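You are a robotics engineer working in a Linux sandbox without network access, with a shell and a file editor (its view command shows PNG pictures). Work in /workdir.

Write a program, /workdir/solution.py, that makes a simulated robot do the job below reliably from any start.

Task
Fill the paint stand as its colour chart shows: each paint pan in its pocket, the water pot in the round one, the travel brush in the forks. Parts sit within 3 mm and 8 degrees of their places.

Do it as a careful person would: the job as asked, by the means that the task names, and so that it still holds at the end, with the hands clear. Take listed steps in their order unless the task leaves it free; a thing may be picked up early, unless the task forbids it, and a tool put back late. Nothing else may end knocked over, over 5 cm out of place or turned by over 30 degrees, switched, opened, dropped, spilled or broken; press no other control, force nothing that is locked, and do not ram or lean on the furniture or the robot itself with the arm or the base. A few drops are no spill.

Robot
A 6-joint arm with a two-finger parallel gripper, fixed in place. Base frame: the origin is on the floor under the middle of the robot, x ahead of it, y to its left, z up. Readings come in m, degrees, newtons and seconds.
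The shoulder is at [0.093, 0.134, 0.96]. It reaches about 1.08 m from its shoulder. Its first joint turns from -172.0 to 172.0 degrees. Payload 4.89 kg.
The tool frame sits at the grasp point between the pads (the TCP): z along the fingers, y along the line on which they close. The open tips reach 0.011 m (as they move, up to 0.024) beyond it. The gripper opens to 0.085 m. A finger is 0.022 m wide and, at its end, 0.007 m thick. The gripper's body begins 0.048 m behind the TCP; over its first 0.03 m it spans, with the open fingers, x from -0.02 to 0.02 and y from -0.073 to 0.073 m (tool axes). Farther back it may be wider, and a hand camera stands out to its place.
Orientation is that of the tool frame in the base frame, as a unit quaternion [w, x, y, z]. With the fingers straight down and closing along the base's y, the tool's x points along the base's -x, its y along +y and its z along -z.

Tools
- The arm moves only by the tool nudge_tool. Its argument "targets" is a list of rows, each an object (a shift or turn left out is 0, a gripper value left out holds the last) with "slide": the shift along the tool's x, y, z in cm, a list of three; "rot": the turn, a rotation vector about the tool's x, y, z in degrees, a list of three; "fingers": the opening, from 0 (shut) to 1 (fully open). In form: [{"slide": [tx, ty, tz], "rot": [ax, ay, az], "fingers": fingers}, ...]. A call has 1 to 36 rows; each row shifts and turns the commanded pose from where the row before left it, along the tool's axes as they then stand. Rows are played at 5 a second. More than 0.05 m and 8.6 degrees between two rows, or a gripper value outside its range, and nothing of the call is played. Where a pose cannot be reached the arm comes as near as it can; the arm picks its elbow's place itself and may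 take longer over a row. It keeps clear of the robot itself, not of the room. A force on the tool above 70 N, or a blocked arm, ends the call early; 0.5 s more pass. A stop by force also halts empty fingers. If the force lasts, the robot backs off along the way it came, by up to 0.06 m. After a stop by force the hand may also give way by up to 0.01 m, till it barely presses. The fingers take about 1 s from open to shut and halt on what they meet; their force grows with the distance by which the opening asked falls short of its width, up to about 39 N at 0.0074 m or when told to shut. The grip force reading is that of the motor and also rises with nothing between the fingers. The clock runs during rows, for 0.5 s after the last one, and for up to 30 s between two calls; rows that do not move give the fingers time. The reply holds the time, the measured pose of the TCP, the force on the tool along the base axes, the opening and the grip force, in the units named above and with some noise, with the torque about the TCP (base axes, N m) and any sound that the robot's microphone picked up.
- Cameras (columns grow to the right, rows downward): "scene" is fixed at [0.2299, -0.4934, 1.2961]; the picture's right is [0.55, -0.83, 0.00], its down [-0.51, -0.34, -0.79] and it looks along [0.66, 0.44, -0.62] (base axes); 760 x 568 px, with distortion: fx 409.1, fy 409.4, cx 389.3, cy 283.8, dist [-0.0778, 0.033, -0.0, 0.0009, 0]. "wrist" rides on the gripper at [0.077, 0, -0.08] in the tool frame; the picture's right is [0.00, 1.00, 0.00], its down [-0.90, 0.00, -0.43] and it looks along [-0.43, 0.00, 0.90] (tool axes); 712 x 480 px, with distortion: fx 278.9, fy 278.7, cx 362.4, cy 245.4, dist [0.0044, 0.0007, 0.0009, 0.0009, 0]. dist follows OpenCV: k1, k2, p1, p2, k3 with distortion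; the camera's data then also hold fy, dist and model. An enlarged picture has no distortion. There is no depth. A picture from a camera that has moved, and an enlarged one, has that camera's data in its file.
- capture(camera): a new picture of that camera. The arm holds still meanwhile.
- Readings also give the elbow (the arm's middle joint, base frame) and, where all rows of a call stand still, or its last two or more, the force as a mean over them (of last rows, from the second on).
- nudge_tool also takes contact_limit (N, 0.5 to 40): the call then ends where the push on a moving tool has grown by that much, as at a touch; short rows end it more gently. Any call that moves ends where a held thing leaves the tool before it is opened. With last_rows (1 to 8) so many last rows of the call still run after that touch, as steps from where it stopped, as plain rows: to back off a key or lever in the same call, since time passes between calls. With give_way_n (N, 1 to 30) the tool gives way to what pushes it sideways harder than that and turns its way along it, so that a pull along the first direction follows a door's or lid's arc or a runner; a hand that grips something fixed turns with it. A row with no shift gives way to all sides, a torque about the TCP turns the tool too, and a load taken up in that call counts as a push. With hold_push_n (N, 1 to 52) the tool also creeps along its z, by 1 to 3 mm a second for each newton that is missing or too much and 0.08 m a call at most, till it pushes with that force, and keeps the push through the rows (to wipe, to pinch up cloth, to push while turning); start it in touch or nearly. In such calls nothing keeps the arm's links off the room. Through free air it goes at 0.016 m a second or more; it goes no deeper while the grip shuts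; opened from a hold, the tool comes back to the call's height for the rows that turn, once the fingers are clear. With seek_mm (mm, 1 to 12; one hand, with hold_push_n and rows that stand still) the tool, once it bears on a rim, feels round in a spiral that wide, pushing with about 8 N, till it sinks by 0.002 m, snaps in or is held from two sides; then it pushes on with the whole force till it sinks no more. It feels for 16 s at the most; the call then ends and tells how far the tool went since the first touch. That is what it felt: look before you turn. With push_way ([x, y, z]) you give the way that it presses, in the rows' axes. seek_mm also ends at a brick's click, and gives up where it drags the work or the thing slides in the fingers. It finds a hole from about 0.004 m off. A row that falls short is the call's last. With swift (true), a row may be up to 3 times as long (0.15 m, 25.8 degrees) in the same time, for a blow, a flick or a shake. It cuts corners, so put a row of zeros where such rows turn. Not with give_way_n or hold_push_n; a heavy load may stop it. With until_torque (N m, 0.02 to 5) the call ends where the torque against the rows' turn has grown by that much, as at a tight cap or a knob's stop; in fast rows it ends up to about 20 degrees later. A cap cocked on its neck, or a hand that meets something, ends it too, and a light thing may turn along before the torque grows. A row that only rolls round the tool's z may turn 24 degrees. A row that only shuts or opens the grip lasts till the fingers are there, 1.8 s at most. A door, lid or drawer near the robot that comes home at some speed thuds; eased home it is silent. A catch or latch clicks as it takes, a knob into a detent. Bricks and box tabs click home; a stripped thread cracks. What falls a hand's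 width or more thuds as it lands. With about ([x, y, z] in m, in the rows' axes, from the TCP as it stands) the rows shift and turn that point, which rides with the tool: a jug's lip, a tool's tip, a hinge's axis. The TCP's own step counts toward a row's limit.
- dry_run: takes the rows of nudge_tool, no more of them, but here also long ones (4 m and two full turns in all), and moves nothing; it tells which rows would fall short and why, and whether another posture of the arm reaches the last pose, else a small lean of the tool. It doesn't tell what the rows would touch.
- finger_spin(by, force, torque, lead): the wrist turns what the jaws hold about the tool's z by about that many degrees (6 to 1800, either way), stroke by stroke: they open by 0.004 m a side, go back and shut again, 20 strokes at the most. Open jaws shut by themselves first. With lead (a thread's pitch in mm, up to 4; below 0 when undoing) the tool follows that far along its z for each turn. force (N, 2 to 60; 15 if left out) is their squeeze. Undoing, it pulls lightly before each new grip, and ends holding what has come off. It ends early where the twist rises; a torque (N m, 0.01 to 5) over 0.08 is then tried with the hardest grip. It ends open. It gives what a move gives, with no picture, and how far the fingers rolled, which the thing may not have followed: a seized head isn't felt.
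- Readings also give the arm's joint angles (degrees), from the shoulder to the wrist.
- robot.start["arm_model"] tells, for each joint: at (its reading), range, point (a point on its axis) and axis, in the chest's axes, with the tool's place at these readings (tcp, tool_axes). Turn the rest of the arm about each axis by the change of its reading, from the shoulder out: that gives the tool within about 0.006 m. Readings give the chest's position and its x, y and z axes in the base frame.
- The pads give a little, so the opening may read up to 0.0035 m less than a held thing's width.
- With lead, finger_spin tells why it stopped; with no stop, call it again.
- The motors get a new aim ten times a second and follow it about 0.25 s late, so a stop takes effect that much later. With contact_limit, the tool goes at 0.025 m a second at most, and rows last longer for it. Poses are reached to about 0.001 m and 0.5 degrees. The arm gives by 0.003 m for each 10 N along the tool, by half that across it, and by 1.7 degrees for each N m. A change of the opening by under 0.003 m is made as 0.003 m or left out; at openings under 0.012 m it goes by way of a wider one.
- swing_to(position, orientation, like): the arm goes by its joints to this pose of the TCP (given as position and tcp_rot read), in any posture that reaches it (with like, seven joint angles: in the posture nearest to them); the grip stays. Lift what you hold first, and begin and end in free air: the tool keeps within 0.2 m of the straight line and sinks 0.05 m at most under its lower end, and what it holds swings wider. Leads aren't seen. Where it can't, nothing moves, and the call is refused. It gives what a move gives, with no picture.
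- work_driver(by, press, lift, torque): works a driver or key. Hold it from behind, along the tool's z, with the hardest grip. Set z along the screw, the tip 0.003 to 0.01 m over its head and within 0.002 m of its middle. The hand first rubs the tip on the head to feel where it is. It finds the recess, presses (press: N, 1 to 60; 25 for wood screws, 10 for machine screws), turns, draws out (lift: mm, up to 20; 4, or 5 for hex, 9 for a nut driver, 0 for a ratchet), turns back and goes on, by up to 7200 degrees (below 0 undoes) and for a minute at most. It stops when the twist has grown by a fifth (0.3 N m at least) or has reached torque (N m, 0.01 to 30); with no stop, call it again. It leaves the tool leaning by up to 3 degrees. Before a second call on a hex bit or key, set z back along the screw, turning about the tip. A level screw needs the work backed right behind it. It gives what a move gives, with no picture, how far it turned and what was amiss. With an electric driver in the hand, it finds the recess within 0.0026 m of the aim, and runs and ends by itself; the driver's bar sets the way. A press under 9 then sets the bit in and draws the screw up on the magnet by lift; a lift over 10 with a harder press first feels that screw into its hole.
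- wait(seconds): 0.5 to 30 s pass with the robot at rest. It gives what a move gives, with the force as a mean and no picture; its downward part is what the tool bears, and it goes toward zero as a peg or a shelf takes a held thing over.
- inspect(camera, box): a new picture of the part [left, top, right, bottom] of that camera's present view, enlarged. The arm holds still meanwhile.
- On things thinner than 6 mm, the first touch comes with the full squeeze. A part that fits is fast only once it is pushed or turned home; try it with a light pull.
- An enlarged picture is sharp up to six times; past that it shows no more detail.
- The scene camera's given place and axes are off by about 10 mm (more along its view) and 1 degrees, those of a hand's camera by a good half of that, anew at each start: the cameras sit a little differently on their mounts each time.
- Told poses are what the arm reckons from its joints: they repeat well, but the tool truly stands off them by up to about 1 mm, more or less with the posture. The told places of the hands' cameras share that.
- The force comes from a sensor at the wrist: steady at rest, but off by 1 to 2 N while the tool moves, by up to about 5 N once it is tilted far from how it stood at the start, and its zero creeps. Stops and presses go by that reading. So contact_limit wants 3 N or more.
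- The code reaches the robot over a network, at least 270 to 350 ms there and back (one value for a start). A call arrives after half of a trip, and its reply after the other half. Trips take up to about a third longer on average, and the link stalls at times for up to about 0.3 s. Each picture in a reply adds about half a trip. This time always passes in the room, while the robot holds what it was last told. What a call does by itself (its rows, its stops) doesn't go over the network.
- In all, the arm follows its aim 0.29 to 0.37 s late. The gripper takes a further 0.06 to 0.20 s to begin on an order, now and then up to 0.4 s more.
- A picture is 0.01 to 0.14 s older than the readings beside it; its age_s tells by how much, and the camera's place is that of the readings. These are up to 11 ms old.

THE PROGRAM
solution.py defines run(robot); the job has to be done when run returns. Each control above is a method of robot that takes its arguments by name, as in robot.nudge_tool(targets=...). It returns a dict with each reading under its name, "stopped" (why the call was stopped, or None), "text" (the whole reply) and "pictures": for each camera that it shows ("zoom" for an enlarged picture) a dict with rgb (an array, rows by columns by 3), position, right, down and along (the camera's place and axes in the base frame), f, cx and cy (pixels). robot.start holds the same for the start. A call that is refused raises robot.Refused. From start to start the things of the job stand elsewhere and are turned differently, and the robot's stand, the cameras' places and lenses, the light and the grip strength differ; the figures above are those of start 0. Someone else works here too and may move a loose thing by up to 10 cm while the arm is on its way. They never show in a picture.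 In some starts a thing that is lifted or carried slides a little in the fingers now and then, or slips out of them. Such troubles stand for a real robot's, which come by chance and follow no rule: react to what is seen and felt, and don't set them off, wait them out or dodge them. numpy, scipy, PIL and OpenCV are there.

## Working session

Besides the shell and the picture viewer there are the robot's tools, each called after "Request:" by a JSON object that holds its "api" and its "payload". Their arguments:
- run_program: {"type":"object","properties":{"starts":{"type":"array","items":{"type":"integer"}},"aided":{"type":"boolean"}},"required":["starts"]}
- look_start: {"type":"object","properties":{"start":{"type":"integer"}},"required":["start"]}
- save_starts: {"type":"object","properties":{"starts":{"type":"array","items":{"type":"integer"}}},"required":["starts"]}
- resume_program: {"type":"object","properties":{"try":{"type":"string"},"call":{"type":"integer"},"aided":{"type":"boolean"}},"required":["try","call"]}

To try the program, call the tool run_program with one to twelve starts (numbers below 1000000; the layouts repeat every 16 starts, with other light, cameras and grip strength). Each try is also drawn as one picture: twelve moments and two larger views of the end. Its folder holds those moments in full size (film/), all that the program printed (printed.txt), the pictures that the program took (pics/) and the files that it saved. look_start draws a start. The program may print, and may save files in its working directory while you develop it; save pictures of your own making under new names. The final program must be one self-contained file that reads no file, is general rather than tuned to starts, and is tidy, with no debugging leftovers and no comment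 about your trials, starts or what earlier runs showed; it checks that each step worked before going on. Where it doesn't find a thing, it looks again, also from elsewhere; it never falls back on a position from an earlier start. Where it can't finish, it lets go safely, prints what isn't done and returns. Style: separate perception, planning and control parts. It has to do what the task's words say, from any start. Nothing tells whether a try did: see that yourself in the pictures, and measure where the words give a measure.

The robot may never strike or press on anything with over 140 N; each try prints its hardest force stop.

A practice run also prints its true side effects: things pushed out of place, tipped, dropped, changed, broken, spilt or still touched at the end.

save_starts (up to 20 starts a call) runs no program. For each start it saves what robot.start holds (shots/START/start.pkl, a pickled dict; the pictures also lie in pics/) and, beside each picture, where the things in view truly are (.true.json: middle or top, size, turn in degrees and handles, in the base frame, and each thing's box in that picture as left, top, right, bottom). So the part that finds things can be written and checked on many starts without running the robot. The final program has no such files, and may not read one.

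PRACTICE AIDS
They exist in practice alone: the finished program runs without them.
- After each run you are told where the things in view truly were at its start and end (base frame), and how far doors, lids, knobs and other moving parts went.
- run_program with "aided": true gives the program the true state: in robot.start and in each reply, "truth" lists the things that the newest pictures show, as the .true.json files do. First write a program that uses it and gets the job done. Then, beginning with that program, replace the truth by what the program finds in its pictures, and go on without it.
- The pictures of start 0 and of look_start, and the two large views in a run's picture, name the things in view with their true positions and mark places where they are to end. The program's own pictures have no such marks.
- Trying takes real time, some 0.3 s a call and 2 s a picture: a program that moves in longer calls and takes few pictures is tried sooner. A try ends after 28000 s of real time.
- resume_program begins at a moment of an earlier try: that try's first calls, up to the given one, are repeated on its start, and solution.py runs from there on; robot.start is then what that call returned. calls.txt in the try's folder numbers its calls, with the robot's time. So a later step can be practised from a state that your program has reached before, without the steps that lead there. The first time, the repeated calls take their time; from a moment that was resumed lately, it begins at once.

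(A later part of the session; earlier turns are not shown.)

```bash
cd /workdir; cat dev/src/3_planning.py
```

```text
# =============================================================================
# Planning
# =============================================================================

class Chain:
    """What the arm can reach, from the model that the robot gives of itself."""

    def __init__(self, start):
        model = start["arm_model"]
        points, axes = np.array(model["point"]), np.array(model["axis"])
        side = axes[1]
        upper, fore = (np.linalg.norm(np.cross(b - a, side)) for a, b in (points[[1, 3]], points[[3, 4]]))
        self.base = np.array(start["chest position"]) + points[0] + points[1, 2] * Z
        self.offset = (points[5] - points[0]) @ side
        self.forward = abs((points[6] - points[5]) @ axes[5])
        self.hand = (np.array(model["tcp"]) - points[5]) @ axes[6]
        self.stretch = upper + fore
        self.roll_limit = model["range"][6][1] - 2.0

    def wrist(self, position, direction):
        """The reach left over, and the tool's x at the middle of the last joint's range."""
        centre = position - self.hand * direction - self.base
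        swing = np.arctan2(centre[1], centre[0]) - np.arcsin(min(self.offset / np.hypot(*centre[:2]), 1))
        side = np.array([-np.sin(swing), np.cos(swing), 0])
        outward = unit(np.cross(direction, side))
        return self.stretch - np.linalg.norm(centre - self.forward * outward - self.offset * side), -outward

    def slack(self, tool):
        return self.wrist(tool[:3, 3], tool[:3, 2])[0]

    def roll(self, tool):
        """The angle of the last joint."""
        middle = self.wrist(tool[:3, 3], tool[:3, 2])[1]
        return np.arctan2(tool[:3, 0] @ np.cross(tool[:3, 2], middle), tool[:3, 0] @ middle) / DEG

    def reaches(self, tool, slack=6 * MM):
        return self.slack(tool) > slack and abs(self.roll(tool)) < self.roll_limit

    def with_margin(self):
        """The same arm with less reach, to plan with something in hand."""
        chain = copy.copy(self)
        chain.stretch, chain.roll_limit = self.stretch - 8 * MM, self.roll_limit - 4
        return chain

    def tool_at(self, position, direction, roll):
        middle = self.wrist(position, direction)[1]
        return frame(position, np.c_[middle, np.cross(direction, middle), direction]) @ turn(Z, roll)

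    def between(self, start, goal, share):
        """A pose on the way from start to goal, on which the last joint turns evenly."""
        mixed = start + share * (goal - start)
        roll = self.roll(start) + share * (self.roll(goal) - self.roll(start))
        return self.tool_at(mixed[:3, 3], unit(mixed[:3, 2]), roll)

    def eased(self, tool, slack=8 * MM):
        """The pose itself, or with the fingers leaning outward as far as the reach asks."""
        position, direction = tool[:3, 3], tool[:3, 2]
        outward = unit((position - self.base) * (1, 1, 0))
        while self.wrist(position, direction)[0] < slack and direction @ outward < 0.7:
            direction = unit(direction + DEG * outward)
        return self.tool_at(position, direction, np.clip(self.roll(tool), -self.roll_limit, self.roll_limit))


@dataclass(eq=False)
class Part:
    name: str
    shape: type
    seat: np.ndarray                # its place in the stand's frame
    shade: np.ndarray = None
    pose: np.ndarray = None         # None while it is not known where it is
    seated: bool = False


class Scene:
    """What is known of the things on the table."""

    def __init__(self, stand, shades):
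        self.stand = stand
        self.table = Stand.BASE_SOLID.moved(stand).corners()[:, 2].min()
        self.boards, self.rests = [], []
        sunk = shift(z=-Stand.POCKET_DEPTH)
        self.parts = [Part(f"pan {k % 5 + 1} of the {('back', 'front')[k // 5]} row", Pan, pocket @ sunk, shade)
                      for k, (pocket, shade) in enumerate(zip(Stand.POCKETS, shades))]
        self.parts += [Part("the water pot", Pot, Stand.ROUND_POCKET @ sunk),
                       Part("the travel brush", Brush, Stand.BRUSH_SEAT)]

    def move_stand(self, stand):
        for part in self.parts:
            if part.seated:
                part.pose = stand @ inverse(self.stand) @ part.pose
        self.stand = stand

    def filled(self):
        return [k for k, part in enumerate(self.parts) if part.seated]

    def missing(self):
        return [part for part in self.parts if not part.seated]

    def part_solids(self, without=()):
        return [part.shape.SOLID.moved(part.pose) for part in self.parts
                if part.pose is not None and part not in without]

    def chart(self):
        return Stand.CHART_SOLID.moved(self.stand)

    def slabs(self):
        return [Stand.BASE_SOLID.moved(self.stand)] + [Board.SOLID.moved(board) for board in self.boards]

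    def obstacles(self, without=()):
        table = Solid(shift(z=self.table - 0.1), np.array([3, 3, 0.1]))
        forks = [fork.moved(self.stand) for fork in Stand.FORK_SOLIDS]
        return [table, self.chart()] + self.slabs() + forks + self.rests + self.part_solids(without)

    def surfaces(self, point):
        """The heights that the ground under a point may have; a board may not have been seen yet."""
        for slab in self.slabs():
            local = apply(inverse(slab.pose), point)
            if np.all(np.abs(local[:2]) < slab.half[:2]):
                return [apply(slab.pose, (local[0], local[1], slab.half[2]))[2]]
        return [self.table, self.table + Board.THICK]

    def rest_heights(self, shape, pose):
        """The heights at which a part could rest at the place of this pose."""
        surfaces = self.surfaces(pose[:3, 3])
        if shape is Brush:
            return [surface + Brush.RADIUS for surface in surfaces] + [surfaces[-1] + Brush.REST_HEIGHT]
        seats = [(self.stand @ part.seat)[:3, 3] for part in self.parts if part.shape is shape]
        return [seat[2] for seat in seats if np.linalg.norm((seat - pose[:3, 3])[:2]) < 5 * MM] or surfaces

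    def seat_error(self, part, pose):
        """How far a pose is from the part's place: the shift in the stand's axes, and the angle."""
        local = inverse(self.stand @ part.seat) @ pose
        angle = angle_between(local[:3, 0], X) if part.shape is Brush else angle_between(local[:3, 2], Z)
        if part.shape is Pan:
            angle = max(angle, 90 - abs(90 - angle_between(local[:3, 1], Y)))
        return local[:3, 3], angle


def clearance(tools, opening, solids, load=None, enough=0.03):
    """The least room between the solids and the hand (with its load) at any of the poses."""
    points, extra = Hand.skin(round(opening, 3))
    if load is not None:
        carried = load.skin(5 * MM)
        points, extra = np.vstack([points, carried]), np.r_[extra, np.zeros(len(carried))]
    points, extra = np.vstack([apply(tool, points) for tool in tools]), np.tile(extra, len(tools))
    least = enough
    for solid in solids:
        corners = solid.corners()
        near = np.all((points > corners.min(axis=0) - enough) & (points < corners.max(axis=0) + enough), axis=1)
        if near.any():
            least = min(least, np.min(solid.distance(points[near]) - extra[near]))
    return least


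def poses_along(chain, waypoints):
    """Poses close together on the way through the waypoints."""
    poses = waypoints[:1]
    for start, goal in zip(waypoints, waypoints[1:]):
        count = int(distance(start, goal) / 0.015 + abs(chain.roll(goal) - chain.roll(start)) / 10) + 1
        poses += [chain.between(start, goal, share) for share in np.arange(1, count + 1) / count]
    return poses


def route(chain, start, goal, stand, room_at):
    """Waypoints to a goal: up, across at the lowest height that is clear, and down.

    room_at(poses): the least clearance of the hand and its load at these poses."""
    def way_up(end, height):
        """Straight up, or first away from the chart if that leans over the hand."""
        away = stand[:3, 1] * np.sign(apply(inverse(stand @ Stand.CHART), end[:3, 3])[2]) * -1
        ways = []
        for step in (0, 0.03, 0.06):
            out = chain.eased(frame(step * away) @ end) if step else end
            ways.append([end, out, chain.eased(raised(out, height - out[2, 3])) if height > out[2, 3] + MM else out])
            if room_at(poses_along(chain, ways[-1])) >= min(room_at([end]) - MM, 4 * MM):
                return ways[-1]
        return ways[0]

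    for height in max(start[2, 3], goal[2, 3]) + np.arange(0, 0.2, 0.012):
        up, down = way_up(start, height), way_up(goal, height)[::-1]
        wanted = np.clip(room_at([up[-1], down[0]]) - MM, 2 * MM, 10 * MM)
        if room_at(poses_along(chain, [up[-1], down[0]])) >= wanted:
            break
    return up[1:] + down


# --- where to look from ------------------------------------------------------

def viewpoint(chain, mount, target, direction, roll, away):
    """A tool pose from which the camera has a target in the clear part of its picture."""
    sight = mount[:3, 3] + away * unit(mount[:3, :3] @ (0, -0.3, 1))
    tool = frame(target)
    for _ in range(3):
        tool = chain.tool_at(tool[:3, 3], direction, roll)
        tool[:3, 3] = target - tool[:3, :3] @ sight
    return tool


def overhead_viewpoint(chain, mount, target, away, roll=0.0):
    """The most upright viewpoint within reach."""
    outward = unit((target - chain.base) * (1, 1, 0))
    for lean in np.arange(0, 45, 2) * DEG:
        tool = viewpoint(chain, mount, target, np.sin(lean) * outward - np.cos(lean) * Z, roll, away)
        if chain.reaches(tool, 12 * MM):
            return tool
    return None


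def calibration_viewpoints(chain, mount, stand, count=6):
    """Viewpoints of the stand that between them pin down the camera's mount best."""
    leans = [-Z] + [apply(turn(Z, around) @ turn(Y, lean), -Z)
                    for lean in (12, 24) for around in range(0, 360, 45)]
    candidates = []
    for direction, roll in itertools.product(leans, range(-150, 151, 50)):
        tool = viewpoint(chain, mount, apply(stand, 0.015 * Y), direction, roll, 0.29)
        camera = inverse(stand) @ tool @ mount
        lowest = apply(tool, Hand.skin(Hand.WIDEST)[0])[:, 2].min()
        if (chain.reaches(tool, 15 * MM) and unit(apply(inverse(Stand.CHART), camera[:3, 3]))[2] > 0.1
                and lowest > stand[2, 3] + Stand.CHART_HEIGHT + 10 * MM):
            rotation = camera[:3, :3]
            lever = np.cross(camera[:3, 3], rotation.T).T
            slopes = np.c_[np.block([[rotation, lever], [np.zeros((3, 3)), rotation]]), -np.eye(6)]
            slopes /= spread_of(0.2, 0.2, 0.3, 0.15, 0.15, 0.1)[:, None]
            candidates.append((tool, slopes.T @ slopes))
    chosen, known = [], np.diag(1 / np.tile(spread_of(10, 10, 10, 2, 2, 2), 2) ** 2)
    while candidates and len(chosen) < count:
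        doubt = [np.diag(np.linalg.inv(known + gain))[[0, 1, 2, 6, 7, 8]].sum() for _, gain in candidates]
        tool, gain = candidates.pop(int(np.argmin(doubt)))
        chosen.append(tool)
        known = known + gain
    return sorted(chosen, key=chain.roll)


# --- how to hold the parts ---------------------------------------------------

@dataclass
class Hold:
    """A way to have a part between the fingers."""
    held: np.ndarray        # the part's pose in the tool frame
    width: float
    pivot: float            # the height on the part about which the hand may roll
    cost: float

    def tool(self, part_pose, roll=0.0):
        pivot = shift(z=self.pivot)
        lean = turn(unit(np.cross(self.held[1, :3], Z)), roll)
        return part_pose @ pivot @ lean @ inverse(pivot) @ inverse(self.held)


def holds(width, tips, headings, slides, pitches, cost=0.0):
    """Holds with the finger tips at this height on the part, slid along it and pitched (mm, degrees)."""
    found = []
    for heading, slide, pitch in itertools.product(headings, slides, pitches):
        height = tips + 9 * MM * abs(np.sin(pitch * DEG)) * (tips > 0)
        tool = (shift(z=height) @ pointing_down(heading) @ shift(x=slide * MM) @ turn(Y, pitch)
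                @ shift(z=-Hand.reach(width)))
        found.append(Hold(inverse(tool), width, max(tips, 0), cost + 0.25 * abs(pitch) + 0.15 * abs(slide)))
    return found


def either_way(*values):
    return (0,) + tuple(sign * value for value in values for sign in (-1, 1))


@dataclass
class Handling:
    """How one shape is handled."""
    direct: list            # holds that can bring it into its seat
    awkward: list           # holds that only get it out of a tight or far place
    turns: tuple            # about its upright, which leave it as it was
    rolls: tuple            # of the hand across the pads, which do no harm
    round_in_pads: bool     # so that the hand may roll at the seat as well
    sinks: float            # between first touch and seat


PITCHES, STEEP_PITCHES = either_way(3, 6, 10, 15), either_way(8, 16, 24, 32)
HANDLING = {
    Pan: Handling(holds(Pan.WIDTH, 7 * MM, [90], either_way(3), PITCHES),
                  holds(Pan.WIDTH, 6 * MM, [90], either_way(7), STEEP_PITCHES)
                  + holds(Pan.LENGTH, 6 * MM, [0], either_way(6), STEEP_PITCHES),
                  (0, 180), either_way(2, 4), False, Stand.POCKET_DEPTH),
    Pot: Handling(holds(2 * Pot.RADIUS, 15 * MM, [0], [0], PITCHES),
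                  holds(2 * Pot.RADIUS, 18 * MM, [0], [0], STEEP_PITCHES),
                  tuple(range(0, 360, 20)), (0,), False, Stand.POCKET_DEPTH),
    Brush: Handling(holds(2 * Brush.RADIUS, -7 * MM, [0, 180], [0], PITCHES)
                    + holds(2 * Brush.RADIUS, -3 * MM, [0, 180], [0], either_way(3), cost=2),
                    holds(2 * Brush.RADIUS, -3 * MM, [0, 180], either_way(12, 30), either_way(4)),
                    (0,), either_way(4, 8, 13, 18, 24), True, 8 * MM)}


@dataclass
class Stop:
    """Where the hand takes a part or lets it go."""
    hold: Hold
    pose: np.ndarray        # of the part
    roll: float
    opening: float
    cost: float

    @property
    def tool(self):
        return self.hold.tool(self.pose, self.roll)

    def way_out(self):
        """From the stop straight up, then back along the fingers."""
        lifted = raised(self.tool, 10 * MM)
        return [self.tool, lifted, lifted @ shift(z=-12 * MM), lifted @ shift(z=-25 * MM)]


def best_stop(chain, hold, poses, rolls, gaps, solids, roll_now=0.0, limit=np.inf):
    """The cheapest way to have the hand at one of the poses of a part, or None."""
    stops = []
    for roll, pose in itertools.product(rolls, poses):
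        tool = hold.tool(pose, roll)
        if chain.reaches(tool):
            cost = abs(roll) * (0.6 if hold.pivot else 0.2) + abs(chain.roll(tool) - roll_now) / 300
            stops += [Stop(hold, pose, roll, hold.width + gap, cost + 0.3 * (gaps[0] - gap) / MM) for gap in gaps]
    best = None
    for stop in sorted(stops, key=lambda stop: stop.cost):
        if stop.cost >= limit:
            break
        way = stop.way_out()
        if all(chain.reaches(tool, 3 * MM) for tool in way) and clearance(way[:1], stop.opening, solids) > MM:
            room = clearance(way, stop.opening, solids, enough=5 * MM)
            stop.cost += 1.2 * max(4.5 - room / MM, 0)
            if room > MM and stop.cost < limit:
                best, limit = stop, stop.cost
    return best


def alike(shape, pose):
    return [pose @ turn(Z, angle) for angle in HANDLING[shape].turns]


def seat_stop(chain, stand, part, hold, roll_now=0.0):
    """How to bring a held part into its seat; the seats are spaced to let the fingers in."""
    handling = HANDLING[part.shape]
    solids = [solid.moved(stand) for solid in [Stand.CHART_SOLID] + Stand.FORK_SOLIDS]
    camera_in_front = [stand @ seat for seat in alike(part.shape, part.seat) if hold.tool(seat)[1, 0] < 0.2]
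    return best_stop(chain, hold, camera_in_front, handling.rolls if handling.round_in_pads else (0,),
                     (5 * MM,), solids, roll_now)


def open_stop(chain, scene, part, hold, poses, rolls, roll_now, limit=np.inf):
    """How to take a part, or set it down, away from its seat. Its ground may be all but touched."""
    ground = poses[0][2, 3] + (-Brush.RADIUS if part.shape is Brush else 0) + 2 * MM
    solids = [solid.moved(shift(z=-3 * MM)) if solid.corners()[:, 2].max() < ground else solid
              for solid in scene.obstacles(without=[part])]
    poses = [pose for pose in poses if not scene.chart().hides(
        apply(hold.tool(pose), Hand.CAMERA.pose[:3, 3]), pose[None, :3, 3], 5 * MM)[0]]
    return best_stop(chain, hold, poses, rolls, np.array([10, 7, 5]) * MM, solids, roll_now, limit)


def plan_transfer(chain, scene, part, pose, roll_now, limit=np.inf):
    """The pick from which a part at this pose gets into its seat most easily, or None."""
    handling, best = HANDLING[part.shape], None
    for hold in sorted(handling.direct, key=lambda hold: hold.cost):
        place = seat_stop(chain, scene.stand, part, hold) if hold.cost < limit else None
        if place:
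            spent = hold.cost + place.cost
            between = (roll_now + chain.roll(place.tool)) / 2
            pick = open_stop(chain, scene, part, hold, alike(part.shape, pose), handling.rolls, between, limit - spent)
            if pick:
                best, limit = pick, spent + pick.cost
    return best


def plan_rescue(chain, scene, part, roll_now):
    """Any pick that gets a part out of where it lies, or None."""
    handling, best, limit = HANDLING[part.shape], None, np.inf
    for hold in sorted(handling.awkward, key=lambda hold: hold.cost):
        pick = open_stop(chain, scene, part, hold, alike(part.shape, part.pose), handling.rolls + (-9, 9, -14, 14),
                         roll_now, limit - hold.cost)
        if pick:
            best, limit = pick, hold.cost + pick.cost
    return best


def plan_set_down(chain, scene, part, hold, tool):
    """Where to leave a held part so that it can be taken afresh for its seat, or None."""
    handling = HANDLING[part.shape]
    lift = shift(z=Brush.RADIUS if part.shape is Brush else 0)
    spots = [apply(board, (x, y, 0)) for board in scene.boards
             for x, y in itertools.product(np.linspace(-0.055, 0.055, 5), repeat=2)]
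    spots.sort(key=lambda spot: np.linalg.norm(spot - tool[:3, 3]))
    now = bearing((tool @ hold.held)[:3, 0])
    poses = [frame(spot) @ turn(Z, now + yaw) @ lift for spot in spots for yaw in either_way(30, 60, 90, 135)]
    others = [scene.chart()] + scene.rests + scene.part_solids([part])
    poses = (pose for pose in poses if min(
        other.distance(part.shape.SOLID.moved(pose).skin(8 * MM)).min() for other in others) > 12 * MM)
    if part.shape is Brush:
        poses = itertools.chain([scene.stand @ part.seat @ shift(x=x * MM) for x in (6, -6, 12, -12, -20)], poses)
    fallback = None
    for pose in poses:
        stop = open_stop(chain, scene, part, hold, [pose], handling.rolls if handling.round_in_pads else (0,),
                         chain.roll(tool), limit=6)
        if stop and plan_transfer(chain.with_margin(), scene, part, pose, 0.0, limit=8):
            return stop
        fallback = fallback or stop
    return fallback


# --- sliding the stand when the arm cannot get at its seats ------------------

def out_of_reach(chain, stand, parts, dearest=np.inf):
    """The first of the parts whose seat no hold up to this cost reaches, or None."""
    for part in parts:
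        if not any(seat_stop(chain, stand, part, hold) for hold in HANDLING[part.shape].direct if hold.cost < dearest):
            return part
    return None


def sliding(stand, goal):
    """Poses of the stand on its way over the table to a goal."""
    way, yaw = goal[:3, 3] - stand[:3, 3], bearing((goal @ inverse(stand))[:3, 0])
    count = int(np.linalg.norm(way) / 0.02 + abs(yaw) / 6) + 2
    return [frame(stand[:3, 3] + share * way * (1, 1, 0)) @ turn(Z, share * yaw) @ frame(rotation=stand[:3, :3])
            for share in np.linspace(0, 1, count)]


def slide_is_free(scene, way):
    """Whether the stand comes no nearer to the boards and loose parts than it safely may."""
    loose = scene.part_solids(without=[part for part in scene.parts if part.seated])
    loose = [solid for solid in loose if Stand.BASE_SOLID.moved(scene.stand).distance(solid.corners()).min() > 2 * MM]
    skin = np.vstack([Stand.BASE_SOLID.skin(15 * MM), Stand.CHART_SOLID.skin(25 * MM)])
    rooms = [min([solid.distance(apply(pose, skin)).min() for solid in scene.slabs()[1:] + loose], default=1)
             for pose in way]
    return min(rooms) > min(rooms[0] - MM, 5 * MM)


def plan_pinch(chain, way):
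    """The tool pose, in the stand's frame, that holds the chart's top edge all along a way; or None."""
    options = itertools.product(either_way(30, 60, 90), either_way(15, 30), (0, 180))
    for x, pitch, side in sorted(options, key=lambda option: abs(option[0]) / 3 + abs(option[1])):
        tips = Stand.CHART @ shift(x * MM, Stand.CHART_HEIGHT - 24 * MM, -Stand.CHART_THICK / 2)
        pinch = tips @ turn(X, 90) @ turn(Z, side) @ turn(Y, pitch) @ shift(z=-Hand.reach(Stand.CHART_THICK))
        tools = [pose @ pinch @ shift(z=-back) for pose in way for back in (0, PINCH_BACK)]
        if all(map(chain.reaches, tools)) and np.ptp([chain.roll(tool) for tool in tools]) < 120:
            return pinch
    return None


PINCH_BACK = 50 * MM


def plan_slide(chain, scene, clutter):
    """The nearest pose of the stand, over bare table, at which all open seats are in easy reach; or None."""
    chain, parts = chain.with_margin(), scene.missing()
    footprint = Solid(np.eye(4), Stand.BASE_SOLID.half + (3 * MM, 3 * MM, 1))
    clutter = clutter[footprint.moved(scene.stand).distance(clutter) > 0]
    moves = itertools.product(np.arange(-14, 15) * 0.01, np.arange(-8, 9) * 0.01, range(-45, 46, 5))
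    costs = {move: 100 * np.hypot(*move[:2]) + abs(move[2]) / 5 for move in moves}
    best, least = None, np.inf
    for x, y, yaw in sorted(costs, key=costs.get):
        if costs[x, y, yaw] >= least:
            break
        goal = frame(scene.stand[:3, 3] + (x, y, 0)) @ turn(Z, yaw) @ frame(rotation=scene.stand[:3, :3])
        hardest = out_of_reach(chain, goal, parts, dearest=1)
        if hardest:
            parts.sort(key=lambda part: part is not hardest)
            continue
        way = sliding(scene.stand, goal)
        swept = np.any([footprint.moved(pose).distance(clutter) < 0 for pose in way], axis=0)
        cost = costs[x, y, yaw] + 0.1 * swept.sum()
        if cost < least and slide_is_free(scene, way) and plan_pinch(chain, way) is not None:
            best, least = goal, cost
    return best
```

```bash
cd /workdir; cat dev/src/4_control.py dev/src/5_job.py; echo ------; cat dev/tail.py
```

```text
# =============================================================================
# Control
# =============================================================================

class Setback(Exception):
    """A step did not work; what it was for can be tried again."""


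class Slipped(Setback):
    """The held part has left the fingers."""


def tool_pose(reading):
    w, x, y, z = reading["tcp_rot"]
    return frame(reading["position"], Rotation.from_quat([x, y, z, w]).as_matrix())


class Arm:
    """Moves the tool and the fingers, and takes pictures with the hand camera."""
    ROW_TIME, MOST_ROWS, MOST_TURN = 0.2, 36, 7.0

    def __init__(self, robot):
        self.robot = robot
        self.chain = Chain(robot.start)
        self.reading = robot.start
        self.pose = tool_pose(robot.start)
        self.lens = robot.start["pictures"]["wrist"]
        self.told_mounts = [inverse(self.pose) @ camera_pose(self.lens)]
        self.mount_error = np.eye(4)
        self.held_width = None

    @property
    def opening(self):
        return self.reading["gripper_width"]

    @property
    def told_mount(self):
        mean = np.mean(self.told_mounts, axis=0)
        return frame(mean[:3, 3], Rotation.from_matrix(mean[:3, :3]).as_matrix())

    @property
    def mount(self):
        return self.told_mount @ self.mount_error

    def play(self, rows, **options):
        """One call of the arm. Returns whether all of its rows were played."""
        self.reading = self.robot.nudge_tool(targets=rows, **options)
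        cut_short = bool(self.reading["stopped"]) or "out of reach" in self.reading["text"]
        if cut_short:
            self.pose = tool_pose(self.reading)
        if self.held_width and self.opening < self.held_width - 2 * MM:
            self.held_width = None
            raise Slipped("it slipped out of the fingers")
        return not cut_short

    def steps_to(self, start, goal, speed):
        """The poses of the rows of one leg, which begins and ends gently if it is fast."""
        turning = np.linalg.norm(rotation_between(start, goal))
        turning = max(turning, abs(self.chain.roll(goal) - self.chain.roll(start))) + 30 * distance(start, goal)
        count = int(np.ceil(max(distance(start, goal) / (speed * self.ROW_TIME), turning / self.MOST_TURN)))
        paces = np.ones(count) if speed < 0.04 or count < 2 else np.r_[0.4, np.ones(count - 1), 0.6, 0.25]
        return [self.chain.between(start, goal, share) for share in np.cumsum(paces) / paces.sum()]

    def follow(self, waypoints, speed=0.2, guard=None, settle=0):
        """Goes through the waypoints; with a guard, only until that much force is met.

        Returns whether the last one was reached."""
        poses = [self.pose]
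        for goal in waypoints:
            if distance(poses[-1], goal) > 0.02 * MM or np.abs(rotation_between(poses[-1], goal)).max() > 0.02:
                poses += self.steps_to(poses[-1], goal, speed)
        poses += [poses[-1]] * settle
        options = {"contact_limit": guard} if guard else {}
        for first in range(0, len(poses) - 1, self.MOST_ROWS):
            chunk = poses[first:first + self.MOST_ROWS + 1]
            rows = [{"slide": (100 * apply(inverse(a), b[:3, 3])).tolist(), "rot": rotation_between(a, b).tolist()}
                    for a, b in zip(chunk, chunk[1:])]
            self.pose = chunk[-1]
            if not self.play(rows, **options):
                return False
        return True

    def open_to(self, opening):
        self.held_width = None
        self.play([{"fingers": float(min(opening / Hand.WIDEST, 1))}, {}])

    def grasp(self, width):
        """Closes on something of this width. Returns whether that is what the fingers met."""
        self.open_to(max(width - 7 * MM, 0))
        if width - 4 * MM < self.opening < width + 1.5 * MM:
            self.held_width = self.opening
        return self.held_width is not None

    def look(self, points=None, margin=10):
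        """A picture enlarged so that it just holds the points; without points, all of it."""
        size = np.array(self.lens["rgb"].shape[1::-1])
        middle, half = size / 2, size / 2
        if points is not None:
            local = apply(inverse(self.pose @ self.mount), points)
            pixels = self.lens["f"] * local[:, :2] / np.maximum(local[:, 2:], 0.02)
            pixels = np.clip(pixels + (self.lens["cx"], self.lens["cy"]), 0, size)
            half = half * np.clip(np.max((np.ptp(pixels, axis=0) + 2 * margin) / size), 1 / 5.5, 1)
            middle = np.clip((pixels.min(axis=0) + pixels.max(axis=0)) / 2, half, size - half)
        box = [int(round(edge)) for edge in np.r_[middle - half, middle + half]]
        picture = self.robot.inspect(camera="wrist", box=box)["pictures"]["zoom"]
        self.told_mounts.append(inverse(tool_pose(self.reading)) @ camera_pose(picture))
        self.pose = camera_pose(picture) @ inverse(self.told_mount)
        return View(picture, self.pose, self.opening, self.mount_error)


# =============================================================================
# The job
# =============================================================================

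BENCH_HEIGHTS = (0.77, 0.73, 0.81)      # at which the stand is sought
LOOKOUTS = [(0.74, -0.04), (0.70, 0.25), (0.70, -0.33), (0.55, 0.0), (0.84, 0.0)]
LOOKOUT_HEIGHT = 1.11


class Job:
    def __init__(self, robot):
        self.arm = Arm(robot)
        self.chain = self.arm.chain
        self.scene = None
        self.load = None                # the held part's solid, in the tool frame

    # --- getting about -------------------------------------------------------

    def travel(self, goal, speed=0.2, settle=1, without=()):
        solids = self.scene.obstacles(without) if self.scene else []
        waypoints = route(self.chain, self.arm.pose, goal, self.arm.opening, solids, self.load)
        if not self.arm.follow(waypoints, speed, settle=settle):
            raise Setback("the arm was stopped on its way")

    def rise(self, height):
        self.arm.follow([self.chain.eased(raised(self.arm.pose, height))], speed=0.08, settle=1)

    def look_down_on(self, target, radius, away=0.25, roll=0.0):
        tool = overhead_viewpoint(self.chain, self.arm.mount, target, away, roll)
        if tool is None:
            return None
        self.travel(tool)
        return self.arm.look(patch(frame(target), 2 * radius, 2 * radius, 3), margin=0)

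    # --- finding things ------------------------------------------------------

    def find_stand(self):
        """Finds the stand, calibrates the camera on it and reads the chart."""
        self.arm.open_to(Hand.WIDEST)
        for x, y in LOOKOUTS:
            self.travel(self.chain.eased(self.chain.tool_at(np.array([x, y, LOOKOUT_HEIGHT]), -Z, 0)))
            overview = self.arm.look()
            for height in BENCH_HEIGHTS:
                stand = find_stand(overview, [height])
                if stand is not None and self.study_stand(stand):
                    overview.pose = overview.told @ self.arm.mount_error
                    return overview
        raise Setback("the paint stand was not found")

    def study_stand(self, stand):
        self.scene = Scene(stand, [None] * len(Stand.POCKETS))
        views, stands = [], []
        for tool in calibration_viewpoints(self.chain, self.arm.mount, stand):
            self.travel(tool, settle=2)
            views.append(self.arm.look(self.stand_extent(), margin=20))
            stands.append(find_stand(views[-1], [stand[2, 3]]))
            if stands[-1] is None:
                del views[-1], stands[-1]
        if len(views) < 4:
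            return False
        fit = calibrate(views, stands)
        shades = read_chart(views, fit.pose)
        if fit.support < 0.8 or any(shade is None for shade in shades):
            return False
        self.arm.mount_error = inverse(views[0].told) @ views[0].pose
        self.scene = Scene(fit.pose, shades)
        return True

    def stand_extent(self):
        swatches = [apply(Stand.CHART @ swatch, 0.016 * Y) for swatch in Stand.SWATCHES]
        return apply(self.scene.stand, np.vstack([Stand.BASE_SOLID.corners(), swatches]))

    def track_stand(self, view, held=None):
        """Updates the stand's pose from a view. Returns whether it was seen there."""
        scene = self.scene
        screens = [part.shape.SOLID.moved(part.pose) for part in scene.parts if part.pose is not None]
        screens += [self.load.moved(view.tool)] if self.load else []
        fit = fit_outline([view], Stand.outline, scene.stand, spread_of(2, 2, 0.3, 0.15, 0.15, 1),
                          narrowing(2.5, 0.5), screens)
        if fit.support > 0.7:
            scene.move_stand(fit.pose)
        return fit.support > 0.7

    def observe(self, view, shapes=(Pan, Pot, Brush), around=None, radius=0.3, low=False):
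        """Updates the poses of the parts that a view shows, and returns those parts."""
        scene, seen = self.scene, []
        for shape in shapes:
            height = scene.table + (0 if low else Board.THICK)
            height += (Brush.RADIUS if low else Brush.REST_HEIGHT) if shape is Brush else 0
            sightings = find_parts(view, shape, height, lambda pose: scene.rest_heights(shape, pose),
                                   [scene.chart()], around, radius)
            parts = [part for part in scene.parts if part.shape is shape]
            mismatch = np.array([[np.linalg.norm(s.shade - part.shade) if shape is Pan else 0.3 * (1 - s.support)
                                  for s in sightings] for part in parts]).reshape(len(parts), -1)
            for i, k in zip(*linear_sum_assignment(np.minimum(mismatch, 0.3))):
                if mismatch[i, k] < 0.3:
                    self.note(parts[i], sightings[k].pose)
                    seen.append(parts[i])
        return seen

    def note(self, part, pose):
        offset, angle = self.scene.seat_error(part, pose)
        part.pose = pose
        part.seated = np.linalg.norm(offset) < 1.8 * MM and angle < 4

    def survey(self, overview):
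        scene = self.scene
        scene.boards = find_boards(overview, scene.table + Board.THICK, [scene.chart()])
        for board in list(scene.boards):
            self.look_at_board(board[:3, 3])
        brush = scene.parts[-1]
        if brush.pose is not None and not brush.seated:
            scene.rests = [rest.moved(brush.pose) for rest in Brush.REST_SOLIDS]

    def look_at_board(self, middle):
        scene = self.scene
        view = self.look_down_on(middle, 0.115)
        if view:
            for board in find_boards(view, scene.table + Board.THICK, [scene.chart()]):
                scene.boards = [b for b in scene.boards if distance(b, board) > 0.14] + [board]
            self.observe(view)

    def search(self, part, near):
        """Looks for a part: first near a point, then all round the stand."""
        scene = self.scene
        part.pose, part.seated = None, False
        self.arm.open_to(Hand.WIDEST)
        spots = [scene.stand[:3, 3] + (x, y, 0) for x in (-0.08, 0.08) for y in np.arange(-2, 3) * 0.2]
        spots = [near] + sorted(spots, key=lambda spot: np.linalg.norm(spot - near))
        for spot in spots:
            view = self.look_down_on(np.r_[spot[:2], scene.table + Board.THICK], 0.125, away=0.27)
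            if view and (part in self.observe(view) or part in self.observe(view, [part.shape], low=True)):
                return
        raise Setback("it was not found")

    # --- one part ------------------------------------------------------------

    def pick(self, part):
        """Takes a part from where it is, and returns the hold."""
        for _ in range(4):
            plan = plan_transfer(self.chain, self.scene, part)
            if plan is None:
                raise Setback("there is no room or reach to take it")
            hold, stop = plan
            expected = part.pose
            self.arm.open_to(stop.opening)
            self.travel(self.chain.eased(raised(hold.tool(expected, stop.roll), HOVER), 3 * MM))
            middle = apply(expected, part.shape.SOLID.pose[:3, 3])
            view = self.arm.look(patch(frame(middle), 0.11, 0.11, 3), margin=0)
            low = self.scene.surface(middle) < self.scene.table + Board.THICK / 2
            if part not in self.observe(view, [part.shape], middle, 0.1, low):
                self.rise(0.05)
                self.search(part, middle)
                continue
            part.pose = min((part.pose @ turn(Z, angle) for angle in hold.grip.turns),
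                            key=lambda pose: angle_between(pose[:3, 0], expected[:3, 0]))
            if distance(part.pose, expected) < 2.5 * MM and angle_between(part.pose[:3, 0], expected[:3, 0]) < 4:
                break
        else:
            raise Setback("it does not stay where it was seen")
        tool = hold.tool(part.pose, stop.roll)
        self.arm.follow([self.chain.eased(raised(tool, HOVER - 8 * MM), 3 * MM)], speed=0.05)
        if not self.arm.follow([tool], speed=0.025, guard=5, settle=1):
            raise Setback("the fingers met something on the way down")
        if not self.arm.grasp(hold.grip.width):
            self.arm.open_to(stop.opening)
            raise Setback("the fingers did not close on it")
        held = inverse(hold.tool(np.eye(4), stop.roll if part.shape is Brush else 0))
        self.load, part.pose, part.seated = part.shape.SOLID.moved(held), None, False
        return hold, held

    def place(self, part, hold, held):
        """Puts the held part into its seat and lets go."""
        scene, arm = self.scene, self.arm
        stop = seat_stop(self.chain, scene, part, hold)
        seat = inverse(scene.stand) @ stop.pose
        above = hold.grip.sinks + 11 * MM
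        self.rise(HOVER)
        self.travel(raised(hold.tool(stop.pose, stop.roll), above), speed=0.15, settle=3)
        for attempt in range(4):
            close = arm.look(self.load.moved(arm.pose).corners(), margin=14)
            pose = see_in_hand(close, part.shape, arm.pose @ held)
            if pose is None:
                raise Setback("it is not seen between the fingers")
            held = inverse(arm.pose) @ pose
            self.load = part.shape.SOLID.moved(held)
            window = Stand.BASE_SOLID.corners() * (1.3 if part.shape is Brush else 0.75)
            if not self.track_stand(arm.look(apply(scene.stand @ seat, window))):
                raise Setback("the stand is not where it was")
            target = scene.stand @ seat
            if part.shape is Brush:
                target = target @ turn(X, stop.roll * np.cos(hold.heading * DEG)
                                       - rotation_between(pointing_down(hold.heading), inverse(held))[0]
                                       * np.cos(hold.heading * DEG))
            tool = target @ inverse(held)
            arm.follow([raised(tool, above - 2 * MM), raised(tool, hold.grip.sinks + 2 * MM)], speed=0.03, settle=1)
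            arm.follow([raised(tool, -1.5 * MM)], speed=0.006, guard=4)
            left = (tool_pose(arm.reading) - tool)[2, 3]
            print("   left", round(left / MM, 2), arm.reading["force"], bool(arm.reading["stopped"]))
            if left < 2 * MM:
                break
            arm.follow([raised(tool, above)], speed=0.03, settle=3)
        else:
            raise Setback("it does not go in")
        arm.open_to(stop.opening)
        self.load = None
        self.rise(HOVER)
        view = arm.look(apply(target, Stand.BASE_SOLID.corners() * 0.6))
        self.track_stand(view)
        sighting = SEE[part.shape](view, scene.stand @ seat, spread_of(2, 2, 0, 0, 0, 3), narrowing(1.5))
        if sighting:
            self.note(part, sighting.pose)
        if not part.seated:
            raise Setback("it does not sit in its place")

    def fit(self, part):
        near = self.scene.stand[:3, 3]
        for _ in range(4):
            try:
                if part.pose is None:
                    self.search(part, near)
                if not part.seated:
                    self.place(part, *self.pick(part))
                print("placed", part.name)
                return
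            except Setback as setback:
                print(f"{part.name}: {setback}")
                near = self.arm.pose[:3, 3]
                if self.arm.held_width:
                    raise
                self.load = None
                self.rise(HOVER)

    def run(self):
        self.survey(self.find_stand())
        for part in self.scene.parts:
            self.fit(part)
        self.rise(0.12)


def run(robot):
    Job(robot).run()
------


# ---- development logging ----
import pickle as _pk, time as _tm, traceback as _tb
_LOG=[];_T={}
def _r(v,k=1): return np.round(np.asarray(v,float),k).tolist()
def _sh(p): return f"{_r(p[:3,3]*1e3)} yaw {bearing(p[:3,0]):.1f} tilt {angle_between(p[:3,2],Z):.1f}"
class _Spy:
    def __init__(s,r): s.r=r;s.start=r.start;s.Refused=r.Refused;s.n=0
    def __getattr__(s,k):
        def f(**kw):
            o=getattr(s.r,k)(**kw);s.n+=1
            if 'time' in o:_T['t']=o['time']
            _T['n']=s.n
            if o.get('truth') and k=='inspect': _T['truth']=o['truth']
            ls=[l for l in o['text'].split('\n') if k!='inspect' and not l.startswith(('time','position','tcp_rot','torque','joint','elbow','chest','finger_f','mean f','force','gripper_w')) and 'as much as was asked' not in l]
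            if ls: print(f'   [{s.n}]',k,ls,'width',o.get('gripper_width'))
            return o
        return f
def _wrap(owner,name,after):
    old=getattr(owner,name) if not isinstance(owner,dict) else owner[name]
    def new(*a,**k):
        r=old(*a,**k);after(r,*a,**k);return r
    if isinstance(owner,dict): owner[name]=new
    else: setattr(owner,name,new)
_N=[0]
def _look(v,arm,*a,**k):
    v.index=len(_LOG)
    _LOG.append(dict(call=_T.get('n'),t=_T.get('t'),focal=v.focal,centre=v.centre,told=v.told,tool=v.tool,opening=v.opening,err=arm.mount_error,truth=_T.get('truth'),notes=[],
        scene=_snap()))
_JOB=[]
def _snap():
    j=_JOB[0]
    if not j.scene: return None
    return dict(stand=j.scene.stand,table=j.scene.table,boards=list(j.scene.boards),parts=[dict(name=p.name,shape=p.shape.__name__,shade=p.shade,pose=p.pose,seated=p.seated) for p in j.scene.parts])
_wrap(Arm,'look',_look)
def _hand(r,view,shape,exp,*a,**k):
    _LOG[view.index]['notes'].append(('hand',shape.__name__,exp,r))
    if r is not None:
        ax=frame(exp[:3,3],view.tool[:3,:3]);d=inverse(ax)@r@inverse(exp)@ax
        print(f'   [{_T["n"]}] v{view.index} in hand',_r(d[:3,3]*1e3,2),_r(rotation_between(np.eye(4),d)))
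_wrap(globals(),'see_in_hand',_hand)
def _cal(r,views,stands): 
    e=inverse(views[0].told)@views[0].pose
    print('calibrated',len(views),'sup',round(r.support,2),_sh(r.pose),'mount',_r(e[:3,3]*1e3),_r(rotation_between(np.eye(4),e),2))
_wrap(globals(),'calibrate',_cal)
_ms=Scene.move_stand
def _ms2(s,st):
    d=inverse(s.stand)@st
    if _T.get('verbose') or np.abs(d[:3,3]).max()>.6e-3: print(f'   [{_T["n"]}] stand step',_r(d[:3,3]*1e3,2),_r(rotation_between(np.eye(4),d),2))
    _ms(s,st)
Scene.move_stand=_ms2
def _pl(r,chain,scene,part,*a,**k):
    print(f'[{_T["n"]}] t={_T["t"]} {part.name}',_sh(part.pose),None if r is None else f'hd {r[0].heading} slide {r[0].slide*1e3:.0f} pitch {r[0].pitch} roll {r[1].roll} open {r[1].opening*1e3:.0f} cost {r[1].cost:.1f}')
_wrap(globals(),'plan_transfer',_pl)
def _note(r,job,part,pose,*a,**k):
    o,a=job.scene.seat_error(part,pose)
    if np.linalg.norm(o)<.012 and _T.get('last')!=(part.name,part.seated): print('   seat',part.name,_r(o*1e3),round(a,1),part.seated);_T['last']=(part.name,part.seated)
_wrap(Job,'note',_note)
_wrap(Job,'__init__',lambda r,j,*a:_JOB.append(j))
_run=run
def run(robot):
    import sys,io
    _T['verbose']=VERBOSE
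    t0=_tm.time();out=sys.stdout;sys.stdout=open('log.txt','w',buffering=1)
    try: _run(_Spy(robot))
    except Exception: _tb.print_exc(file=sys.stdout);print('CRASH',file=out)
    finally:
        _pk.dump(_LOG,open('log.pkl','wb'));sys.stdout=out
        j=_JOB[0];print('seated',sum(p.seated for p in j.scene.parts) if j.scene else None,'real s',int(_tm.time()-t0),'pics',len(_LOG))
```

```bash
cd /workdir; cat dev/off.py dev/ed.py dev/sum.sh dev/moves.py dev/t3.py; ls runs; ls runs/010_start2 | head -20
```

```text
"""offline helpers"""
import sys,glob,pickle,json,time,numpy as np,cv2
sys.path.insert(0,'/workdir/dev')
from sheet import sheet
src=''.join(open(f).read() for f in sorted(glob.glob('/workdir/dev/src/[0-9]*.py')))
import types
S=types.ModuleType('S');sys.modules['S']=S;exec(compile(src,'sol','exec'),S.__dict__)
globals().update({k:v for k,v in S.__dict__.items() if not k.startswith('__')})
NOM=frame((0.077,0,-0.08),np.array([[0,1,0],[-0.9028,0,-0.4301],[-0.4301,0,0.9028]]).T)
def mkview(pic,opening=0.085,err=np.eye(4)): return View(pic,camera_pose(pic)@inverse(NOM),opening,err)
def draw(view,items,k=1):
    im=cv2.resize(view.image.astype(np.uint8),None,fx=k,fy=k,interpolation=cv2.INTER_CUBIC)
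    for pts,col in items:
        for p in (view.project(pts)+.5)*k-.5:
            if np.abs(p).max()<5000: cv2.circle(im,tuple(np.round(p*16).astype(int)),14,col,-1,cv2.LINE_AA,4)
    return im
def opts(view,fn,pose): return apply(pose,fn(apply(inverse(pose),view.eye)).points)
def show(p): return np.round(p[:3,3],4).tolist(),round(bearing(p[:3,0]),1),round(angle_between(p[:3,2],Z),1)
import os
def load(run):
    d=glob.glob(f'/workdir/runs/{run}*')[0]
    L=pickle.load(open(d+'/log.pkl','rb'));P=sorted(glob.glob(d+'/pics/*_zoom.png'),key=lambda f:int(os.path.basename(f).split('_')[0]))
    def view(i):
        e=L[i];t=e['told']
        pic=dict(rgb=cv2.imread(P[i])[...,::-1],f=e['focal'],cx=e['centre'][0],cy=e['centre'][1],position=t[:3,3],right=t[:3,0],down=t[:3,1],along=t[:3,2])
        return View(pic,e['tool'],e['opening'],e['err'])
    def scene(i):
        s=L[i]['scene'];sc=Scene(s['stand'],[p['shade'] for p in s['parts'][:10]]);sc.table=s['table'];sc.boards=s['boards']
        for p,q in zip(sc.parts,s['parts']): p.pose=q['pose'];p.seated=q['seated']
        return sc
    return L,view,scene
def save(im,name='/tmp/a.png'): cv2.imwrite(name,np.ascontiguousarray(im[...,::-1]).astype(np.uint8))
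def grid(ims,c=2,w=640):
    ims=[cv2.resize(i.astype(np.uint8),(w,int(w*481/712)),interpolation=cv2.INTER_AREA) for i in ims]
    ims+=[np.zeros_like(ims[0])]*(-len(ims)%c)
    return np.vstack([np.hstack(ims[k:k+c]) for k in range(0,len(ims),c)])
def sub(p,a,b):
    s=open(p).read();assert s.count(a)==1,(p,a,s.count(a));open(p,'w').write(s.replace(a,b))
def between(p,a,b,new):
    s=open(p).read();i=s.index(a);j=s.index(b,i) if b else len(s);open(p,'w').write(s[:i]+new+s[j:])
D='/workdir/dev/src/'
M,P,L,C,J=[D+n for n in('1_models.py','2_perception.py','3_planning.py','4_control.py','5_job.py')]
T='/workdir/dev/tail.py'
#!/bin/bash
# short summary of the logs of one run
for d in /workdir/runs/$1*; do echo "== $(basename $d) $(grep -c '^placed' $d/log.txt) placed; left: $(grep '^   left' $d/log.txt | awk '{printf "%.1f ",$2}')"; grep -v '^   seat \|^placed\|^   left\|in hand\|stand step\|^  File\|^    \|^\[\|^calibrated' $d/log.txt | cut -c1-${2:-220}; done
from off import *
for d in sorted(glob.glob(f'/workdir/runs/{sys.argv[1]}*')):
    L=pickle.load(open(d+'/log.pkl','rb'));last={}
    for i,e in enumerate(L):
        for t in e['truth'] or []:
            n=t['name'];c=np.array(t['centre'])
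            if n in last and np.linalg.norm(c-last[n][0])>.012 and abs(c[2]-last[n][0][2])<.0015 and c[2]<.783+.04*('stand' in n):
                j=last[n][1];print(d[-11:],n,'moved',np.round(c-last[n][0],3),'t',L[j]['t'],e['t'],'calls',L[j]['call'],e['call'],'hand dist',[round(float(np.linalg.norm(x['tool'][:3,3]-last[n][0])),3) for x in L[j:i+1]][-4:])
            last[n]=(c,i)
from off import *
def mk(s):
    st=pickle.load(open(f'/workdir/shots/{s}/start.pkl','rb'));ch=Chain(st)
    T={x['name']:x for c in ('wrist','scene') for x in json.load(open(f'/workdir/shots/{s}/pics/000_{c}.true.json'))['things']}
    stand=frame(np.r_[T['paint stand']['centre'][:2],.769])@turn(Z,T['paint stand']['yaw'])@shift(y=-.014)
    sc=Scene(stand,[None]*10)
    for p,n in zip(sc.parts,'yellow red purple teal brown orange pink blue green black'.split()):
        t=T[n+' paint pan'];p.pose=frame(np.r_[t['centre'][:2],.766])@turn(Z,t['yaw'])
    t=T['water pot'];sc.parts[10].pose=frame(np.r_[t['centre'][:2],.766])
    t=T['travel brush'];b=sc.parts[11].pose=frame(np.r_[t['centre'][:2],.7825])@turn(Z,t['yaw'])@shift(x=-.019)
    sc.rests=[r.moved(b) for r in Brush.REST_SOLIDS]
    sc.boards=[b@shift(.018,-.058,-.0165)]
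    if 'pan board' in T: t=T['pan board'];sc.boards.append(frame(np.r_[t['centre'][:2],.766])@turn(Z,t['yaw']))
    else:
        c=np.array([p.pose[:3,3] for p,n in zip(sc.parts,range(10)) if n in (0,1,2,7,8,9)]);c=(c.max(0)+c.min(0))/2;sc.boards.append(frame(c))
    return ch,sc
def desc(r):
    up=inverse(r.hold.held);return f"w{r.hold.width*1e3:.0f}/c{r.hold.cost:.1f}/r{r.roll}/o{r.opening*1e3:.0f}/{r.cost:.1f}"
if __name__=='__main__':
  for s in map(int,sys.argv[1:]):
    ch,sc=mk(s);t0=time.time();msg=f'{s} views {len(calibration_viewpoints(ch,NOM,sc.stand))}'
    bad=out_of_reach(ch,sc.stand,sc.parts)
    if bad:
        g=plan_slide(ch,sc,np.zeros((0,3)));msg+=f' OUT {bad.name} slide {None if g is None else (np.round((g-sc.stand)[:2,3],3),round(bearing((g@inverse(sc.stand))[:3,0])))} {time.time()-t0:.1f}s'
        if g is not None: sc.move_stand(g)
    for k,p in enumerate(sc.parts):
        t0=time.time();r=plan_transfer(ch,sc,p,p.pose,0)
        if r is None:
            r=plan_rescue(ch,sc,p,0);d=r and plan_set_down(ch,sc,p,r.hold,r.tool)
            msg+=f' [{k} RESCUE {r and desc(r)} -> {d and (round(distance(d.pose,p.pose),3),desc(plan_transfer(ch,sc,p,d.pose,0)))} {time.time()-t0:.1f}s]'
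        elif r.cost+r.hold.cost>3: msg+=f' [{k} {desc(r)} {time.time()-t0:.1f}s]'
        p.pose=sc.stand@p.seat;p.seated=True
    print(msg,flush=True)
002_start1
003_start1
004_start1
006_start1
007_start0
007_start10
007_start4
007_start6
008_start1
009_start0
009_start2
009_start3
009_start4
009_start5
009_start6
010_start0
010_start11
010_start13
010_start14
010_start15
010_start2
010_start3
010_start7
010_start8
010_start9
calls.txt
film
film.png
log.pkl
log.txt
pics
printed.txt
solution.py
```

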